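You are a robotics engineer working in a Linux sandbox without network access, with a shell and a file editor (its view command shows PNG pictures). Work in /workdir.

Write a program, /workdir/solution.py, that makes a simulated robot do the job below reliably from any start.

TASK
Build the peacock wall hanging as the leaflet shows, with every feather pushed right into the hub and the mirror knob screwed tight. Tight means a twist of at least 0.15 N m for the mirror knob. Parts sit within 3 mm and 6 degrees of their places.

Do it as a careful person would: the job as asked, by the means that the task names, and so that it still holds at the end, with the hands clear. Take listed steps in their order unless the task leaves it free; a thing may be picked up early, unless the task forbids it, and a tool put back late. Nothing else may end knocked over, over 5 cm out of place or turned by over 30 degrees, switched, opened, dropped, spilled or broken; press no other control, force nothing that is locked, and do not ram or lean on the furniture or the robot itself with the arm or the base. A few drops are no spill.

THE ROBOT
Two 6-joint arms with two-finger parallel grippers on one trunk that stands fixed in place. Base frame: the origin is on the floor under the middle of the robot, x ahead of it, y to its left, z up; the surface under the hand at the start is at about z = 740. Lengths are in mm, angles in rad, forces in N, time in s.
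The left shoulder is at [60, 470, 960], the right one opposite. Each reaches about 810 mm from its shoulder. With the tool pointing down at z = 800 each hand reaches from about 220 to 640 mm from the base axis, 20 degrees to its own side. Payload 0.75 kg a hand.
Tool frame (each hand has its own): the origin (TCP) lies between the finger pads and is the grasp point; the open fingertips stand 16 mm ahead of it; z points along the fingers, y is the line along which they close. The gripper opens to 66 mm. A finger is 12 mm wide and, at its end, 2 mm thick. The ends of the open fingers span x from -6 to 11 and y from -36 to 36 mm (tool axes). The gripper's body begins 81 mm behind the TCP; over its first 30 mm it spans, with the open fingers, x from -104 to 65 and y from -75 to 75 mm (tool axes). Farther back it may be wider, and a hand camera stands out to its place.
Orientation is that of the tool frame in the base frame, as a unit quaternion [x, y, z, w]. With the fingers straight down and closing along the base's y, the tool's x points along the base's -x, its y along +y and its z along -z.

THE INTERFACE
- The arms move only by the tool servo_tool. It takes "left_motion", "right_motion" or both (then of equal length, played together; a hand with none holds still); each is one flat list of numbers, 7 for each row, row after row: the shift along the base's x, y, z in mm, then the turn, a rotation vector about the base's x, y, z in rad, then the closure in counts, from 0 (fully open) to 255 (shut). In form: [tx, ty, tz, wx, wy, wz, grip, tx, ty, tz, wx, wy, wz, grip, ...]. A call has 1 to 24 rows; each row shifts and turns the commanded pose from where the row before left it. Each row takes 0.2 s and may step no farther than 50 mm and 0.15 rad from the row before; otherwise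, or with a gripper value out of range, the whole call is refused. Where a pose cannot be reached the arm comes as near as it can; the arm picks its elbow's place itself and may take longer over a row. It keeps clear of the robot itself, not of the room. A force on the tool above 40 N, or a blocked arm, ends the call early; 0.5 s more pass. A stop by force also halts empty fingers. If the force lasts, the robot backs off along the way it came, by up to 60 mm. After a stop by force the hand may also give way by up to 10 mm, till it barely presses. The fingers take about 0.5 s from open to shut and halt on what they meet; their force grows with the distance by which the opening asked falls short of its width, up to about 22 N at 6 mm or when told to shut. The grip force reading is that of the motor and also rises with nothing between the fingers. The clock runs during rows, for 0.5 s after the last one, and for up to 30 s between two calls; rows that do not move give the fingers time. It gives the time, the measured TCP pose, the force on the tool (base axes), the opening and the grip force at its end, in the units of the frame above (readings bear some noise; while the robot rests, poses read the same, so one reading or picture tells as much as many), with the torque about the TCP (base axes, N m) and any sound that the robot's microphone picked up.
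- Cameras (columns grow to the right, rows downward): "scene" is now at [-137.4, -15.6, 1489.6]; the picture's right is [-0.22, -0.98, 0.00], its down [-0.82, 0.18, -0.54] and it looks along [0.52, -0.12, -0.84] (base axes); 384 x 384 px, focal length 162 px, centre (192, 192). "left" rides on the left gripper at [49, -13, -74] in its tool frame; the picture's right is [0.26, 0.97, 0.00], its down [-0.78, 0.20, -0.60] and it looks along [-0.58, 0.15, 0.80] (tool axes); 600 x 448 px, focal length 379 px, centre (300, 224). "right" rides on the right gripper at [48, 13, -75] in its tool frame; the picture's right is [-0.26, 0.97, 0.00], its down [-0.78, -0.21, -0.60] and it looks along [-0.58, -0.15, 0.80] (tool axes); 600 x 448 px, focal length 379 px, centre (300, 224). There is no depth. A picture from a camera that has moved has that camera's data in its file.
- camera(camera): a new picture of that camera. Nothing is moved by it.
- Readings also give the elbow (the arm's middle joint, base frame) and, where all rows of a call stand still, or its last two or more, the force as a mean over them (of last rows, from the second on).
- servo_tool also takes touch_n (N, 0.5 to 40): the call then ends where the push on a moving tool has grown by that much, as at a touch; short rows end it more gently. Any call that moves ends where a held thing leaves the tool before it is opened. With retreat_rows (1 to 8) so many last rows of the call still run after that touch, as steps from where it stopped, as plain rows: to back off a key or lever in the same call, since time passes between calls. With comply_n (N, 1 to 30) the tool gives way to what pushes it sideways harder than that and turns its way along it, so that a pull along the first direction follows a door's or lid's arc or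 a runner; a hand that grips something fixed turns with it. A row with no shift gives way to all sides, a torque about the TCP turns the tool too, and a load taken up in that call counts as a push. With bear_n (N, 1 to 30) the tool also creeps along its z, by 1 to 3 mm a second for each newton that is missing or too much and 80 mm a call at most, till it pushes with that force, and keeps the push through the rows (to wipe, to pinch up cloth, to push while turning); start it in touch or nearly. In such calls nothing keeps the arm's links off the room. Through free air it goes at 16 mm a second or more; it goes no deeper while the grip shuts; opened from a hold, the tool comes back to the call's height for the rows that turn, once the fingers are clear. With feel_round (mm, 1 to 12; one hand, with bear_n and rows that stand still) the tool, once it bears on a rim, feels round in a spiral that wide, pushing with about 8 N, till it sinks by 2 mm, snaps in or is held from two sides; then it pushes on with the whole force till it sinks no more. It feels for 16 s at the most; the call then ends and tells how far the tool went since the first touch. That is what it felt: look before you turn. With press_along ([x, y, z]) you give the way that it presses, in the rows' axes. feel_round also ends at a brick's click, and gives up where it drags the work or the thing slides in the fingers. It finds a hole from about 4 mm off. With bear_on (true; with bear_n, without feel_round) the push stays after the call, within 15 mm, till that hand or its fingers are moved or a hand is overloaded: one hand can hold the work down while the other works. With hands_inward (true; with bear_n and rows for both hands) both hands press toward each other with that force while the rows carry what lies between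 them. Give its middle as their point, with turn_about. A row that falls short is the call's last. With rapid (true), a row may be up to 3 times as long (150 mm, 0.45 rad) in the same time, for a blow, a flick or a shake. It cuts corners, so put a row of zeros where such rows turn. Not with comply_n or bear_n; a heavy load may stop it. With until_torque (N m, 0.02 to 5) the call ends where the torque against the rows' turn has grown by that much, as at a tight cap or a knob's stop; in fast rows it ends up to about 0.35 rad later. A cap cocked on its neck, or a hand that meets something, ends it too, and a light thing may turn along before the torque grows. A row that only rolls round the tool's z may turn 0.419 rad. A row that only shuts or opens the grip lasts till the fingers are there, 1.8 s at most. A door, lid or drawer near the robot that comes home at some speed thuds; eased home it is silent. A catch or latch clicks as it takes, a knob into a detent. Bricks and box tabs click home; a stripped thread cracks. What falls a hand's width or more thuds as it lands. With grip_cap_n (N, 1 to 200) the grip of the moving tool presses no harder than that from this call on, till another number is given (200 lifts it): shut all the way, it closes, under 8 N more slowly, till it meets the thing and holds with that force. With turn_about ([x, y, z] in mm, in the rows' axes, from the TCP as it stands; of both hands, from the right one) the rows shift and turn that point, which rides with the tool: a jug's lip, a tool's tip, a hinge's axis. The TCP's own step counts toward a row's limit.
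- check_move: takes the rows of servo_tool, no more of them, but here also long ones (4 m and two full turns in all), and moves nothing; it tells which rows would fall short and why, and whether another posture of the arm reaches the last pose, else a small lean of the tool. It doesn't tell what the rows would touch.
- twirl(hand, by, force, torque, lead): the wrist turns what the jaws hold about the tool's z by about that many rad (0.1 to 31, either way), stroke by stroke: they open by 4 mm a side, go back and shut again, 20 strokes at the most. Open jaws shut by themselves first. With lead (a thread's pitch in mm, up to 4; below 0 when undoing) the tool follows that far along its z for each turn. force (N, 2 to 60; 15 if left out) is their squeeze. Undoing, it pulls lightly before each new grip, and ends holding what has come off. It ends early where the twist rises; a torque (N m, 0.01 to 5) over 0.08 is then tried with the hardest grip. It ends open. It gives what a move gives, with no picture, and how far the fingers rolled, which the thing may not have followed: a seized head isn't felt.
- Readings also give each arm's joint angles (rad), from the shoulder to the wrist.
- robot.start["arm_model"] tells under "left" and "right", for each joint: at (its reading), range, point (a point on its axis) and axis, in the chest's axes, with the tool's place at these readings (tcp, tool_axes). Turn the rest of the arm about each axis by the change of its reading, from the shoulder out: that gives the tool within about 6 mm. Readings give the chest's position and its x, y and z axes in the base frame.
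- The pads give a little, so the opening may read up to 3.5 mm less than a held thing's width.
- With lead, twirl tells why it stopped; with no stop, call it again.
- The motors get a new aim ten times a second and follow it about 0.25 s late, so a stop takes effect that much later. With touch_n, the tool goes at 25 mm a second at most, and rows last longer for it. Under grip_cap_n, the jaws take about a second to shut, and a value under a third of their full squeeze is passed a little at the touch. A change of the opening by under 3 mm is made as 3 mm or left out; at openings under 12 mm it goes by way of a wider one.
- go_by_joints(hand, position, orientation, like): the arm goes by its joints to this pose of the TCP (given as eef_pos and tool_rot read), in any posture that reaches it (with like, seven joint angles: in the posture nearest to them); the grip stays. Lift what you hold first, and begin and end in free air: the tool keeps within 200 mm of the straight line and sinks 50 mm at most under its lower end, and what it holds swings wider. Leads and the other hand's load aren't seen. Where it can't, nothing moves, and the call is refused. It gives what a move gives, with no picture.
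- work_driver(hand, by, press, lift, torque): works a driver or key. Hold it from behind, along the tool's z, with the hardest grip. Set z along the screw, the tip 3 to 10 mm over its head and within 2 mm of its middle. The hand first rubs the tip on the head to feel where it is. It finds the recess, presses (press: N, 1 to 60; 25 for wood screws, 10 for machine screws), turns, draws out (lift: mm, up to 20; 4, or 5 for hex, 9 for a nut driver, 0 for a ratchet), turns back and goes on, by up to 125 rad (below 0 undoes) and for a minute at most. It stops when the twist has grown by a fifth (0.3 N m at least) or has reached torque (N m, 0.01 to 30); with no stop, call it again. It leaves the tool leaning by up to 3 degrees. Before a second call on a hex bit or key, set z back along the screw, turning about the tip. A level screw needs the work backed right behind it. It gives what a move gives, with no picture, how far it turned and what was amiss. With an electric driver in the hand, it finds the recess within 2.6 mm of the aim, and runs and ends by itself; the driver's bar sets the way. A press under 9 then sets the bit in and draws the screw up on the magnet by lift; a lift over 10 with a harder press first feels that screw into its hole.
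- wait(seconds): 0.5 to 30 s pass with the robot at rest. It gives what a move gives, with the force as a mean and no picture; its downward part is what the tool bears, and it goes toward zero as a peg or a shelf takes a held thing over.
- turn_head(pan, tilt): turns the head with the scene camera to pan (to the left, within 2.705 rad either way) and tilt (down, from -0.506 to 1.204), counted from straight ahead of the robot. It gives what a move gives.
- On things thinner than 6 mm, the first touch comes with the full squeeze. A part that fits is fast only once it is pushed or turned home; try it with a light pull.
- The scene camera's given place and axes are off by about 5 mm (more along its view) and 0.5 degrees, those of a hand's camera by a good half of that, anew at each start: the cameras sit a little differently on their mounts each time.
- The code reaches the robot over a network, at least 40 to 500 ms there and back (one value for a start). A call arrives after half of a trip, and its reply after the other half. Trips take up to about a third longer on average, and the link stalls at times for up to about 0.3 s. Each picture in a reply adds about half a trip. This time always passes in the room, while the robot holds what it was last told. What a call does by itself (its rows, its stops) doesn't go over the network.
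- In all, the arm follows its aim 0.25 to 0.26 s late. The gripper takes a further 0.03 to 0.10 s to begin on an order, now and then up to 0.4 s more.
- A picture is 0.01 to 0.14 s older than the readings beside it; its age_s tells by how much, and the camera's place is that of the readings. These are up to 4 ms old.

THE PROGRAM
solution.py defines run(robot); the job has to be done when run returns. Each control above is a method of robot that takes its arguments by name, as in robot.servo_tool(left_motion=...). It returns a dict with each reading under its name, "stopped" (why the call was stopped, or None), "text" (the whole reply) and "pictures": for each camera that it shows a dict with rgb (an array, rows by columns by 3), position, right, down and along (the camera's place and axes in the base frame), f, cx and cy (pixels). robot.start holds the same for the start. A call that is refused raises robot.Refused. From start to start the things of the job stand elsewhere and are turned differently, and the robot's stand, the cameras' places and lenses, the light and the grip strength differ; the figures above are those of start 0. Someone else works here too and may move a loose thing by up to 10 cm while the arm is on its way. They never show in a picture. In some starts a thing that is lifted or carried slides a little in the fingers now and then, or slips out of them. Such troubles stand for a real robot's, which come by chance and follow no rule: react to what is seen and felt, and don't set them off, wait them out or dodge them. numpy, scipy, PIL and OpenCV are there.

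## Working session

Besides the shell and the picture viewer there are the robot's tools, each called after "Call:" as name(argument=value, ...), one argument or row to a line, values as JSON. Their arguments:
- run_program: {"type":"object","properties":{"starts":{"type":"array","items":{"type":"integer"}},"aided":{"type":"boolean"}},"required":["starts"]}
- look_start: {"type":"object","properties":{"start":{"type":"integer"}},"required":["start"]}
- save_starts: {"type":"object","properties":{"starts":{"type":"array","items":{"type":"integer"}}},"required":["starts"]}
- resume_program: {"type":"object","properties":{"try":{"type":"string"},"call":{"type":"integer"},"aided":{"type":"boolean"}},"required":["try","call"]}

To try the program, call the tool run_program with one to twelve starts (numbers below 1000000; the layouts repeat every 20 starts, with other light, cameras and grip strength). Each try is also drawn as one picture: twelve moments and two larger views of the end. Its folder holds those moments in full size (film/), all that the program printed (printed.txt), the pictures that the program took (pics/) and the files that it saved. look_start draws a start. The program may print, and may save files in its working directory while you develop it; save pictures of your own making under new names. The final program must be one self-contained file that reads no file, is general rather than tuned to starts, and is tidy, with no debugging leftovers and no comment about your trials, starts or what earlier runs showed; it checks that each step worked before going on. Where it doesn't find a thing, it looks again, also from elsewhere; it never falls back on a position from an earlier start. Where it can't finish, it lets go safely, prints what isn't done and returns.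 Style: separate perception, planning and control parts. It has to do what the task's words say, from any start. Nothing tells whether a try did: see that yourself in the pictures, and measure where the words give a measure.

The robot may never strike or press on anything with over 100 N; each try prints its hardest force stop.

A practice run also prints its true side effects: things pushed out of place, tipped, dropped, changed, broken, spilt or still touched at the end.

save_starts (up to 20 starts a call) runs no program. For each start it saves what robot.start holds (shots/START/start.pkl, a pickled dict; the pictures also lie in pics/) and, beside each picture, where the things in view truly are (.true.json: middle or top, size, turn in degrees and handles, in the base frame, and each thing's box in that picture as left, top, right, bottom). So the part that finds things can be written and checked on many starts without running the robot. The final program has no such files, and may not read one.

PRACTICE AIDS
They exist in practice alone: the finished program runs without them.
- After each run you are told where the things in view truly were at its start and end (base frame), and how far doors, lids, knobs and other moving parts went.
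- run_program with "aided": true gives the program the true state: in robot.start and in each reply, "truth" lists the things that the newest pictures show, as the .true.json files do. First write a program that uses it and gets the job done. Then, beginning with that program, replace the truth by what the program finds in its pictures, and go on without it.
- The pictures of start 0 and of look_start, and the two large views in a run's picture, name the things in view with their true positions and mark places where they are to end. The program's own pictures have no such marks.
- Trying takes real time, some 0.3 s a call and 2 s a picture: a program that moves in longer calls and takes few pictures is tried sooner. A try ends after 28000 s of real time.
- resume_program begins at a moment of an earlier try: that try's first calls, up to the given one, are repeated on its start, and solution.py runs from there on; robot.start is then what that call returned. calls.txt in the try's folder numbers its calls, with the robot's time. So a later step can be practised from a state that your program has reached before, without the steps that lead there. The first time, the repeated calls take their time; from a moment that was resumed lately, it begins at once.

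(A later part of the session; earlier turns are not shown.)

```bash
cd /workdir; ls; wc -l src/*; cat src/40_planning.py
```

```text
build.sh
dev
exp
pics
resume.sh
runs
shots
solution.py
src
start0
v
   190 src/10_geometry.py
   414 src/20_models.py
   743 src/30_perception.py
   596 src/40_planning.py
   516 src/50_control.py
   342 src/60_job.py
  2801 total
# ======================================================================================
# Planning
# ======================================================================================

TRAVEL_Z = 828.0
CARRY_ROOM = 14.0
LOOK_HEIGHT = 85.0
RELAY_COST = 4.0
DRAG_COST = 2.0
DRAG_LEG = 60.0
MAX_OVERHANG = 80.0
LEAST_FOOTING = 55.0
NUDGE = 30.0
STROKE = 2.7
ROUTES = ((0, np.inf), (TRAVEL_Z, 500), (870, np.inf), (870, 460), (900, 380))


class Grasp:
    """A way to hold a thing: frame is the tool's pose in the thing's frame.

    A final grasp leaves the hand camera a good view of the part's way into its seat.
    """
    way = UP

    def __init__(self, spot, width, yaw, cost=0.0, final=True, turn=0, pitch=0, roll=0, height=2.3):
        self.width, self.final = width, final and abs(pitch) <= 20 and not roll
        self.cost = cost + abs(turn) / 20 + (pitch / 15) ** 2 + abs(roll) / 6
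        height += 3 * np.cos(pitch * DEG) + 4.85 * abs(np.sin(pitch * DEG)) + (width / 2 + 4) * abs(np.sin(roll * DEG))
        hand = pose(rotation=rot_y(pitch * DEG) @ rot_x(np.pi + roll * DEG)) @ pose(3 * UP - FINGERTIP)
        self.frame = self.release = flat(*spot, height, (yaw + turn) * DEG) @ hand
        self.squared = flat(*spot, height, yaw * DEG) @ hand


class Pinch:
    """A way to hold a tumbled part, coming from way, and to let go of it so that it ends face up.

    The part lines up with the fingers as they shut. release is the tool's pose in the frame of the part at rest.
    """
    final = False
    UPS = np.array([rot_y(pitch * DEG) @ rot_x(roll * DEG) @ -UP
                    for pitch, roll in product(range(-84, 85, 4), range(-54, 55, 6))])

    def __init__(self, part, tool, site, width, way):
        self.width, self.frame, self.way = width, inverse(part.place) @ tool, way @ part.place[:3, :3]
        point, across = site
        line = self.frame[:3, 1] * np.sign(self.frame[:3, 1] @ across)
        self.squared = turning_about(point, swing(line, across)) @ self.frame
        self.release, self.cost = self.best_release(part.shape)
        self.cost += norm(line - across) * 4

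    def best_release(self, shape):
        """Weighs how far the part is past its balance against how far it has to drop for the hand to keep clear."""
        ups = np.r_[[UP], self.UPS @ self.squared[:3, :3].T]
        hand = hand_points(round(self.width) + 10)
        lowest = (ups @ apply(self.squared, hand).T - np.where(hand[:, 2] < -60, 12, 2)).min(1)
        heights = ups @ shape.corners.T
        pivots, drops = shape.corners[heights.argmin(1)], np.maximum(heights.min(1) - lowest, 0)
        tilts = np.arccos(np.clip(ups[:, 2], -1, 1))
        spans = ((shape.centre - pivots) * ups)[:, :2].sum(1) / np.maximum(np.sin(tilts), 0.01)
        beyond = np.pi / 2 - tilts - np.arctan2(shape.centre[2], np.maximum(spans, 10))
        leans = np.arccos(np.clip(-ups @ self.squared[:3, 2], -1, 1))
        costs = np.maximum(25 * DEG - beyond, 0) / (8 * DEG) + tilts + drops / 8 + leans ** 2
        best = costs.argmin()
        tilted = turning_about(pivots[best] * (1, 1, 0), swing(ups[best], UP))
        height = drops[best] + 1 - apply(tilted, shape.corners)[:, 2].min()
        return raised(tilted, height) @ self.squared, costs[best]


PITCHES = (0, -10, 10, -20, 20, -30, 30)


def feather_grasps(head, head_width, stem):
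    grasps = [Grasp((head, 0), head_width, yaw, final=not yaw, turn=turn, pitch=pitch, roll=roll)
              for yaw, turn, pitch, roll in product((0, 180), (0, -10, 10), PITCHES, (0, -6, 6))]
    return grasps + [Grasp((x, 0), 7, yaw, 1.5, False, pitch=pitch, roll=roll)
                     for x, yaw, pitch, roll in product(stem, (0, 180), (*PITCHES, -42, 42), (0, -12, 12, -24, 24))]


def slab_grasps(spots):
    """Each spot is a point, the direction across which it is gripped, the width there and a cost."""
    return [Grasp(spot, width, across + flip, cost, pitch=pitch, roll=roll)
            for (spot, across, width, cost), flip, pitch, roll in product(spots, (90, -90), PITCHES, (0, -5, 5))]


def wing_grasps(side):
    return slab_grasps([((26 * side, -15), 37 * side, 40, 0), ((27.5 * side, -15), 55 * side, 42, 0.3),
                        ((28 * side, -14), 72 * side, 44, 0.6)])


GRASPS = {name: sorted(grasps, key=lambda grasp: grasp.cost) for name, grasps in {
    "short feather": feather_grasps(52, 24, [20]),
    "long feather": feather_grasps(90.5, 30.4, [52, 25]),
    "right wing": wing_grasps(1),
    "left wing": wing_grasps(-1),
    "body": slab_grasps([((0, -13), 0, 40, 0), ((1.2, 25), 0, 16, 1.0)]),
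    "knob": [Grasp(heading(yaw * DEG)[:2] * 0.3, 27, yaw, pitch=pitch, height=4)
             for yaw, pitch in product(range(0, 360, 30), PITCHES)],
    "board": [Grasp(pin, width, yaw, cost, pitch=pitch, height=height)
              for (pin, width, height, cost), yaw, pitch in product(
                  [(DOWEL, 6, 18, 0), (STUD, 6, 27, 0.5), (STUD, 6, 36.5, 2), (STUD, 27, 39, 0)],
                  range(0, 360, 10), PITCHES)]}.items()}


@cache
def pinch_sites(shape):
    """Where a part can be pinched: the point, the direction across it, and its width there."""
    sites = [(shape.centre + heading(yaw) * 0.3, heading(yaw), 2 * KNOB_RADIUS)
             for yaw in np.arange(0, np.pi, 10 * DEG) if shape.round]
    for grasp in GRASPS[shape.name]:
        if grasp.frame[2, 2] < -0.9999 and np.allclose(grasp.frame, grasp.squared) and not shape.round:
            site = np.r_[apply(grasp.frame, FINGERTIP)[:2], shape.centre[2]], grasp.frame[:3, 1], grasp.width
            if all(norm(site[0] - other[0]) > 0.5 for other in sites):
                sites.append(site)
    return sites + [(point, UP, shape.middle[2]) for point, _, _ in sites[:1 if shape.round else None]]


def pushes(shape, yaw):
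    """Shut fingers behind a part that is to slide in a direction: on its ground, or on a tray's rim."""
    line = pinch_sites(shape)[0][0] - np.outer(np.arange(0, 120, 0.5), heading(yaw * DEG))
    gaps = shape.solids[0][0].distance(line)
    for (height, gap), flip, pitch in product(((0, 7.5), (TRAY_HEIGHT - TRAY_FLOOR, 4.8)), (90, -90), PITCHES):
        yield Grasp(line[np.argmax(gaps > gap), :2], 0, yaw + flip, height / 7, pitch=pitch, height=height)


def board_holds():
    """Shut fingers on bare spots of the board, leaning clear of a hand that turns the knob."""
    holds, leans = [], ((-30, 0), (-40, 0), (0, 35), (0, -35), (0, 45), (0, -45))
    for spot, yaw, (pitch, roll) in product(BARE_SPOTS, range(0, 360, 15), leans):
        hold = Grasp(spot, 0, yaw, pitch=pitch, roll=roll, height=-abs(roll) / 20)
        points = apply(hold.frame, hand_points(0))
        apart = (np.linalg.norm(points[:, :2] - STUD, axis=1) - np.where(points[:, 2] > 126, 142, 80)).min()
        hold.cost = (abs(pitch) + abs(roll) - min(apart, 50)) / 30
        if apart > 12:
            holds.append(hold)
    return sorted(holds, key=lambda hold: hold.cost)


HOLDS = board_holds()


class Move:
    """Taking a thing with an arm, to set it into a seat or to bring it to a place; shut fingers nudge it there."""

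    def __init__(self, cost, arm, thing, grasp, opening, seat=None, place=None):
        self.cost, self.arm, self.thing, self.grasp, self.opening = cost, arm, thing, grasp, opening
        self.seat, self.place, self.nudges = seat, place, not grasp.width

    @property
    def tool(self):
        return self.thing.place @ self.grasp.frame


def cheapest(options):
    return min(options, key=lambda option: option.cost, default=None)


def without_repeats(path):
    """The stops of a path that differ from the ones before them."""
    return [b for a, b in zip(path, path[1:]) if np.abs(b - a).max() > 0.002]


def clearance(points, solids, above=1.5):
    """The least level distance of points from the solids that they do not pass over."""
    least = Prism.BORDER
    for prism, frame in solids:
        low = points[points[:, 2] < frame[2, 3] + prism.top + above]
        if len(low):
            least = min(least, prism.distance(apply(inverse(frame), low)).min())
    return least


def headroom(points, solids, beside=20.0):
    """How high points are over the table, and over the solids within a level distance of them."""
    least = points[:, 2].min() - TABLE_Z
    for prism, frame in solids:
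        near = points[prism.distance(apply(inverse(frame), points)) < beside]
        least = min(least, near[:, 2].min(initial=np.inf) - frame[2, 3] - prism.top)
    return least


def way_out(board_shape, place, room):
    """How far a feather on the board has to be drawn back for its stem to have room from the hub and the body."""
    cover = [(prism, at) for prism, at in board_shape.solids if at[2, 3] + prism.top > PART_THICKNESS + 2]
    return next((by for by in range(70) if clearance(apply(place, np.array([[by, 0, 0]])), cover) >= room), 0)


@cache
def stand_off(board_shape, seat):
    """The distance from home at which a part is lined up with its seat."""
    return way_out(board_shape, seat.place, 11.5) if seat.slides else seat.gates[0] + 12


class Planner:
    """Chooses grasps, the board's place, spots to put parts down, viewpoints and routes."""

    def __init__(self, bench, arms):
        self.bench, self.arms = bench, arms
        self.failures, self.misses = Counter(), []

    def effort(self, arm, tool, margin=0.06):
        """0 for a pose that an arm takes with ease, more near its limits, and infinite where it cannot go."""
        joints = arm.linkage.solve(tool)
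        if joints is None:
            return np.inf
        joints = joints - arm.offsets
        slack = arm.linkage.slack(joints)
        if (slack <= margin / 2 or joints[2] < 0.33 + 2 * margin or joints[4] < 0.3
                or abs(joints[3]) > 1.5 or self.meets_leaflet(tool, 15 + 200 * margin)
                or tool[0, 3] < 2 * STAND_FRONT and self.meets_stand(arm.linkage.forward(joints), 10 + 100 * margin)
                or abs(tool[1, 3]) > 400 and self.sticks_out(arm, tool, 5 + 200 * margin)):
            return np.inf
        return max(0.0, 0.7 - joints[2]) * 2 + max(0.0, 2.5 - slack / 0.04) ** 3

    @staticmethod
    def meets_stand(tool, room):
        x, _, z = apply(tool, hand_points(48)).T
        return np.any((x < STAND_FRONT + room) & (z < STAND_TOP + 8))

    @staticmethod
    def sticks_out(arm, tool, room):
        """Beyond the width of the robot's stand there may be a wall."""
        wrist = tool[1, 3] - tool[1, 2] * arm.linkage.hand
        return max(np.abs(apply(tool, hand_points(48))[:, 1]).max(), abs(wrist) + 50) > STAND_HALF_WIDTH - room

    def meets_leaflet(self, tool, room):
        if self.bench.leaflet is None:
            return False
        x, y, z = apply(inverse(self.bench.leaflet.place) @ tool, hand_points(48)).T
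        return np.any((x > z * LEAFLET_LEAN - room) & (np.abs(y) < LEAFLET_HALF_WIDTH + room) & (z < LEAFLET_HEIGHT))

    def drawn_in(self, arm, tool, radius=np.inf):
        """The pose, moved toward the shoulder until it is within reach and within a radius, or None."""
        bearing, distance = arm.linkage.polar(tool[:3, 3] - tool[:3, 2] * arm.linkage.hand)
        for by in np.arange(max(0.0, distance - radius), 400, 5):
            nearer = shifted(tool, -heading(bearing) * by)
            if self.effort(arm, nearer, 0.0) < np.inf:
                return nearer
        return None

    def misses_near(self, tool):
        """How often the fingers have been at about this spot in vain."""
        return sum(norm(apply(tool, FINGERTIP) - spot) < 8 for spot in self.misses)

    def nearest_arms(self, point):
        return sorted(self.arms, key=lambda arm: arm.linkage.polar(point)[1])

    def obstacles(self, place, without=()):
        """The solids that rise above the ground on which something lies at a place."""
        level = max(place[2, 3], self.bench.ground(place[:3, 3]) - 2)
        return [(prism, frame) for prism, frame in self.bench.solids(without) if frame[2, 3] + prism.top > level + 3]

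    @staticmethod
    def best_opening(tool, width, solids, others):
        """The opening that leaves the fingers the most room, and that room. They must shut on none of the others."""
        openings = [min(66, width + more) for more in (18, 12, 8, 5)]
        rooms = []
        for opening in openings:
            rooms.append(min(clearance(apply(tool, hand_points(opening)), solids),
                             clearance(apply(tool, closing_points(opening, width)), others)))
            if rooms[-1] > 5:
                break
        return openings[np.argmax(rooms)], max(rooms)

    def picks(self, thing, grasps):
        """The ways in which a thing can be taken as it lies."""
        place, moves = thing.place, []
        solids, others = self.obstacles(place), self.obstacles(place, [thing])
        for grasp, arm in product(grasps, self.arms):
            tool = place @ grasp.frame
            cost = grasp.cost + self.effort(arm, tool) + self.failures[thing, arm, grasp]
            if cost < np.inf and self.effort(arm, raised(tool, 40), 0.03) < np.inf:
                opening, room = self.best_opening(tool, round(grasp.width), solids, others)
                if room > 0.8:
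                    moves.append(Move(cost + (max(0.0, 5 - room) / 2) ** 2, arm, thing, grasp, opening))
        return moves

    def seat_effort(self, arm, frame, seat, board, margin=0.06):
        """How hard it is to bring a part home that is held with the tool at frame."""
        distance = stand_off(self.bench.board.shape, seat)
        places = [seat.place, seat.before(distance, 8), seat.before(distance, 45 * seat.slides)]
        return max(self.effort(arm, board @ place @ frame, margin) for place in places)

    def mounting_cost(self, arm, grasp, seat, board):
        if not grasp.final:
            return np.inf
        cost = max(self.seat_effort(arm, frame, seat, board) for frame in (grasp.frame, grasp.squared))
        leaning_in = max(0.0, grasp.frame[0, 2]) * seat.slides
        return cost + 4 * leaning_in

    def fits_at_seat(self, grasp, seat):
        solids = self.bench.board.solids(np.eye(4))[1:]
        return clearance(apply(seat.place @ grasp.frame, hand_points(round(grasp.width) + 6)), solids) > 1.5

    def direct_moves(self, part, seats):
        """For each seat, the best way to take a part straight there, or None."""
        board = self.bench.board.place
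        picks = self.picks(part, [grasp for grasp in GRASPS[part.shape.name] if grasp.final])
        best = []
        for seat in seats:
            moves = [Move(pick.cost + self.mounting_cost(pick.arm, pick.grasp, seat, board),
                          pick.arm, part, pick.grasp, pick.opening, seat) for pick in picks if seat.shape is part.shape]
< truncated lines 321-377 >
...lf, part):
        """The ways in which a tumbled part can be taken: the pinch, the opening and the fingers' room."""
        solids, skin = self.bench.solids([part]), apply(part.place, part.shape.skin[0])
        for (point, across, width), roll, side in product(pinch_sites(part.shape), (0, 10, -10, 22, -22), (1, -1)):
            x, y, z = part.place[:3, :3] @ across * side
            slope = np.arcsin(np.clip(z, -1, 1)) + roll * DEG
            if abs(slope) > 40 * DEG or part.shape.round and roll:
                continue
            line = heading(np.arctan2(y, x)) * np.cos(slope) + UP * np.sin(slope)
            way = unit(UP - line * line[2])
            for pitch in (0, 15, -15, 30, -30, 40, -40, 46, -46):
                axes = rot(line * pitch * DEG) @ np.c_[np.cross(way, line), line, -way]
                for depth in (3.5, 1.5, -0.5):
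                    tool = pose(apply(part.place, point) - way * depth, axes) @ pose(-FINGERTIP)
                    opening, room = self.room_to_pinch(tool, round(width), solids, skin)
                    if room > -1.5:
                        pinch = Pinch(part, tool, (point, across), width, way)
                        pinch.cost += (pitch / 40) ** 2 + (3.5 - depth) / 4 + (max(0.0, 6 - room) / 2.5) ** 2
                        pinch.cost += norm(point - part.shape.centre) / 60 + (width < 10)
                        yield pinch, opening
                        break

    @staticmethod
    def room_to_pinch(tool, width, solids, skin):
        """The opening that leaves the fingers the most room beside a tumbled part and other things, and that room."""
        x, y, z = apply(inverse(tool), skin).T
        between = (z < FINGERTIP[2] + 1) & (np.abs(x - FINGERTIP[0]) < 7 + 0.3 * (FINGERTIP[2] - z))
        half, rooms = np.abs(y[between]).max(initial=width / 2), {}
        for opening in (min(66, width + more) for more in (18, 12, 7)):
            points = apply(tool, hand_points(opening))
            if (points[:, 2] - np.where(hand_points(opening)[:, 2] < -60, 5, 1.5)).min() > TABLE_Z and z.min() > -65:
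                rooms[opening] = min(opening / 2 - half, clearance(points, solids),
                                     clearance(apply(tool, closing_points(opening, width)), solids, 0) + 1)
        return max(rooms.items(), key=lambda item: item[1], default=(0, -np.inf))

    def righting_move(self, part):
        """The best way to bring a tumbled part face up to a free place, or None."""
        bench, picks = self.bench, []
        for (pinch, opening), arm in product(self.pinches(part), self.arms):
            tool = part.place @ pinch.frame
            cost = pinch.cost + self.effort(arm, tool) + self.effort(arm, raised(tool, 40), 0.03)
            cost += self.misses_near(tool)
            if cost < np.inf:
                picks.append(Move(cost, arm, part, pinch, opening))
        places = (place for place in self.free_places(part, part.middle, 70)
                  if not bench.board.covers(apply(place, part.shape.middle)))
        places = list(islice(places, 600))
        log("  righting", len(picks), len(places), sorted(round(pick.cost, 1) for pick in picks)[:3])  # DBG
        for move in sorted(picks, key=lambda pick: pick.cost)[:40]:
            for place in places:
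                tool = place @ move.grasp.release
                if (self.room_to_let_go(move.arm, part, move.grasp, place) and self.effort(move.arm, tool) < 0.3
                        and clearance(apply(tool, hand_points(66)), self.obstacles(place, [part]), 6) > 18):
                    move.place = place
                    return move
        return None

    def nudge_move(self, part):
        """The best way to slide a part that cannot be taken into the open and toward an arm, or None."""
        bench, solids, moves = self.bench, self.obstacles(part.place, [part]), []
        rim = apply(part.place, part.shape.rim)
        for yaw in range(0, 360, 15):
            shift = part.place[:3, :3] @ heading(yaw * DEG) * NUDGE
            rooms = [clearance(rim + shift * share, solids) for share in (0, 0.25, 0.5, 0.75, 1)]
            if (min(rooms) < min(rooms[0] - 1, 3) or shift[0] < 0 and rim[:, 0].min() + shift[0] < bench.front + 10
                    or bench.ground(part.middle + shift) != bench.ground(part.middle)):
                continue
            for push, arm in product(pushes(part.shape, yaw), self.arms):
                tools = [shifted(part.place @ push.frame, by) for by in (0, shift, 40 * UP)]
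                cost = push.cost + self.misses_near(tools[0]) + sum(self.effort(arm, tool) for tool in tools)
                cost += abs(arm.linkage.polar(part.middle + shift)[1] - 400) / 30 - rooms[-1] / 3
                if cost < np.inf and all(clearance(apply(tool, hand_points(0)), solids, -1) > 2 for tool in tools):
                    moves.append(Move(cost, arm, part, push, 0, place=shifted(part.place, shift)))
        return cheapest(moves)

    def next_move(self, parts, seats):
        """Pairs parts with seats and returns the first move; a part that lies on the board goes first."""
        bench = self.bench
        for part in parts:
            if (seat := bench.seat_of(part)) in seats:
                return self.refit_move(part, seat)
        table = [self.direct_moves(part, seats) for part in parts]
        costs = np.array([[min(move.cost if move else np.inf, 2 * RELAY_COST) + 100 * (part.shape is not seat.shape)
                           for move, seat in zip(moves, seats)] for moves, part in zip(table, parts)])
        pairs = sorted(zip(*linear_sum_assignment(costs)),
                       key=lambda pair: (not bench.board.covers(parts[pair[0]].middle), costs[pair]))
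        for row, column in pairs:
            moves = [table[row][column]]
            if costs[row, column] > RELAY_COST + 1:
                moves.append(self.relay_move(parts[row], [seats[column]]))
            if any(moves):
                return cheapest(filter(None, moves))
        blocked = (part for part in parts if not self.picks(part, GRASPS[part.shape.name]))
        return next(filter(None, map(self.nudge_move, blocked)), None)

    def board_cost(self, board, seats):
        """How hard it is to fill the seats with the board at a place."""
        total = 6 * RELAY_COST * (KNOB_SEAT in seats and self.knob_plan(board) is None)
        for seat in seats:
            supply = [part.middle for part in self.bench.parts(seat.shape)] or [board[:3, 3]]
            supplier, best = self.nearest_arms(np.mean(supply, 0))[0], 6 * RELAY_COST
            for grasp, arm in product(GRASPS[seat.shape.name], self.arms):
                cost = grasp.cost + RELAY_COST * (arm is not supplier)
                if cost < best:
                    best = min(best, cost + self.mounting_cost(arm, grasp, seat, board))
            total += best
        return total

    def overhang(self):
        """How much too far the board juts out over the table's edge, by its rim or by its centre of mass."""
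        board = self.bench.board
        rim, centre = apply(board.place, board.shape.rim), apply(board.place, BOARD_CENTRE)
        return self.bench.front - min(rim[:, 0].min() + MAX_OVERHANG, centre[0] - LEAST_FOOTING)

    def would_help(self, shift, parts, seats):
        """Whether there would be a move for one of the parts with the board shifted."""
        bench = copy(self.bench)
        moved = {thing: Thing(Belief(), thing.shape).put(shifted(thing.place, shift), (1, 1, 1, 0.01))
                 for thing in bench.board_and_riders()}
        bench.board, bench.loose = moved[bench.board], [moved.get(part, part) for part in bench.loose]
        return Planner(bench, self.arms).next_move([moved.get(part, part) for part in parts], seats) is not None

    def board_move(self, seats, parts=()):
        """The next leg on which to draw the board toward a better place, or None if it may stay.

        With parts, only a place will do at which there is a move for one of them.
        """
        bench, board = self.bench, self.bench.board
        others = [*bench.trays, *bench.fixtures, *(part for part in bench.loose if not board.covers(part.middle))]
        solids = [solid for thing in others for solid in thing.solids(thing.place)]
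        rim = apply(raised(board.place, -BOARD_THICKNESS), board.shape.rim)
        room, overhang = clearance(rim, solids), self.overhang()

        def is_free(shift):
            return (shift[0] >= min(overhang, 0) and clearance(rim + shift, solids) > 12
                    and all(clearance(rim + shift * share, solids) > min(room - 1, 8) for share in (0.25, 0.5, 0.75)))

        def cost_of(shift):
            return (self.board_cost(shifted(board.place, shift), seats) + norm(shift) / 200
                    + max(0.0, overhang - shift[0] + 40) / 10 + max(0.0, overhang - shift[0]) / 4)

        limit, tried = np.inf if parts else cost_of(np.zeros(3)) - DRAG_COST, []
        shifts = [np.array(shift) for shift in product(np.arange(-280, 121, 20), np.arange(-240, 241, 20), [0.0])]
        costs = [(cost_of(shift), shift) for shift in shifts if limit > 0 and norm(shift) > 15 and is_free(shift)]
        log("  board cost", limit + DRAG_COST, sorted(((round(c, 1), s[:2].tolist()) for c, s in costs))[:2])  # DBG
        for cost, shift in sorted(costs, key=lambda option: option[0]):
            if cost < limit and all(norm(shift - other) > 25 for other in tried):
                tried.append(shift)
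                move = self.drag_move(shift / np.ceil(norm(shift) / DRAG_LEG))
                if move and (not parts or self.would_help(shift, parts, seats)):
                    return move
        return None

    def drag_move(self, shift):
        """A pin or the knob is drawn along the line on which the fingers close, or it would slide out of them."""
        board = self.bench.board
        grasps = [grasp for grasp in GRASPS["board"] if (grasp.width > KNOB_RADIUS) == (KNOB_SEAT in self.bench.filled)
                  and abs(board.place[:3, :3] @ grasp.frame[:3, 1] @ shift) > 0.99 * norm(shift)]
        moves = self.picks(board, grasps)
        for move in moves:
            move.cost += self.effort(move.arm, shifted(move.tool, shift))
            move.place = shifted(board.place, shift)
        return cheapest(move for move in moves if move.cost < np.inf)

    @staticmethod
    def over_knob(arm, board, height, roll=STROKE):
        """An arm's pose for turning the knob at a height over its seat."""
        grip = apply(board @ KNOB_SEAT.before(height), GRASPS["knob"][0].frame[2, 3] * UP)
        return downward(grip, arm.linkage.polar(grip)[0] + roll)

    def knob_plan(self, board):
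        """The arm that turns the knob and the pose in which the other one holds the board down, or None."""
        for turner, holder in (self.arms, self.arms[::-1]):
            tools = [self.over_knob(turner, board, height, roll)
                     for height, roll in product((0, 20), np.linspace(-STROKE, STROKE, 7))]
            if all(self.effort(turner, tool) < np.inf for tool in tools):
                for tool in (board @ hold.frame for hold in HOLDS):
                    wrist = tool[:3, 3] - tool[:3, 2] * holder.linkage.hand
                    if ((wrist[1] - tools[0][1, 3]) * np.sign(holder.linkage.shoulder[1]) > 120
                            and tool[0, 3] > self.bench.front - 5 and self.effort(holder, tool) < 0.5
                            and self.effort(holder, raised(tool, 70), 0.03) < np.inf):
                        return turner, tool
        return None

    @staticmethod
    def parking(arm):
        return downward(arm.linkage.shoulder + (220, 0, 0), 0)

    def viewpoint(self, arm, point, height, turn=0.0, slantwise=False):
        """A pose from which the hand camera sees a point on the table, or None."""
        bearing, solids = arm.linkage.polar(point)[0], self.bench.solids()
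        options = list(product((0.45, 0.8, 1.2), (0, 0.4, -0.4, 0.9, -0.9, 1.5, -1.5, 2.2, -2.2)))
        for ahead, more in sorted(options, key=lambda option: slantwise * (abs(option[1]) - 1.5 * option[0])):
            yaw = bearing + turn + more
            tool = downward(np.r_[point[:2], TABLE_Z + height] - heading(yaw) * ahead * height, yaw)
            if (self.effort(arm, tool) < 0.3 and arm.linkage.polar(tool[:3, 3])[1] > 220
                    and clearance(apply(tool, hand_points(66)), solids, 20) > 22):
                return tool
        return None

    @staticmethod
    def sampled(arm, path):
        """The tool's poses in short steps along a path of joint angles."""
        legs = [np.linspace(a, b, 3 + int(np.abs((b - a) * (25, 25, 25, 8, 8, 6)).max()))[1:]
                for a, b in zip([arm.joints, *path], path)]
        return [arm.linkage.forward(joints + arm.offsets) for leg in legs for joints in leg]

    def route(self, arm, goal, points, ladder=ROUTES):
        """Joint angles that lead to a pose, by way of a lifted or drawn-in arm if the tool's points need that."""
        solids, best = self.bench.solids(), (-np.inf, None)
        for height, radius in ladder:
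            start, end = (raised(end, max(0.0, height - end[2, 3])) for end in (arm.tool, goal))
            stops = [self.drawn_in(arm, *stop) for stop in ([start], [start, radius], [end, radius], [end])]
            if any(stop is None for stop in stops):
                continue
            path = without_repeats([arm.joints, *(arm.joints_for(stop) for stop in (*stops, goal))])
            swept = [apply(tool, points) for tool in self.sampled(arm, path)]
            room = clearance(np.vstack(swept), solids, 6) if swept else np.inf
            if room > best[0]:
                best = room, path
            if room > 15:
                break
        log("    route", height, radius, "%.0f" % best[0])  # DBG
        return best[1]

    def carrying_route(self, arm, goal, points):
        """A route that ends over a pose and stays as low as is safe, so that what slips does not fall far."""
        path = self.route(arm, goal, points, ROUTES[1:])
        if not path:
            return path
        solids, tools = self.bench.solids(), self.sampled(arm, path)
        swept = np.array([apply(tool, points) for tool in tools])
        heights = np.array([tool[2, 3] for tool in tools])
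        needed = heights + CARRY_ROOM - [headroom(cloud, solids) for cloud in swept]
        way = np.cumsum(np.linalg.norm(np.diff(swept[..., :2], axis=0, prepend=swept[:1, :, :2]), axis=2).max(1))
        needed = (needed - 0.4 * np.abs(way[:, None] - way)).max(1)
        tools = [self.drawn_in(arm, raised(tool, by)) for tool, by in zip(tools, np.minimum(needed - heights, 0))]
        log("    carry", [round(tool[2, 3]) for tool in tools if tool is not None])  # DBG
        return without_repeats([arm.joints, *(arm.joints_for(tool) for tool in tools if tool is not None)])
```

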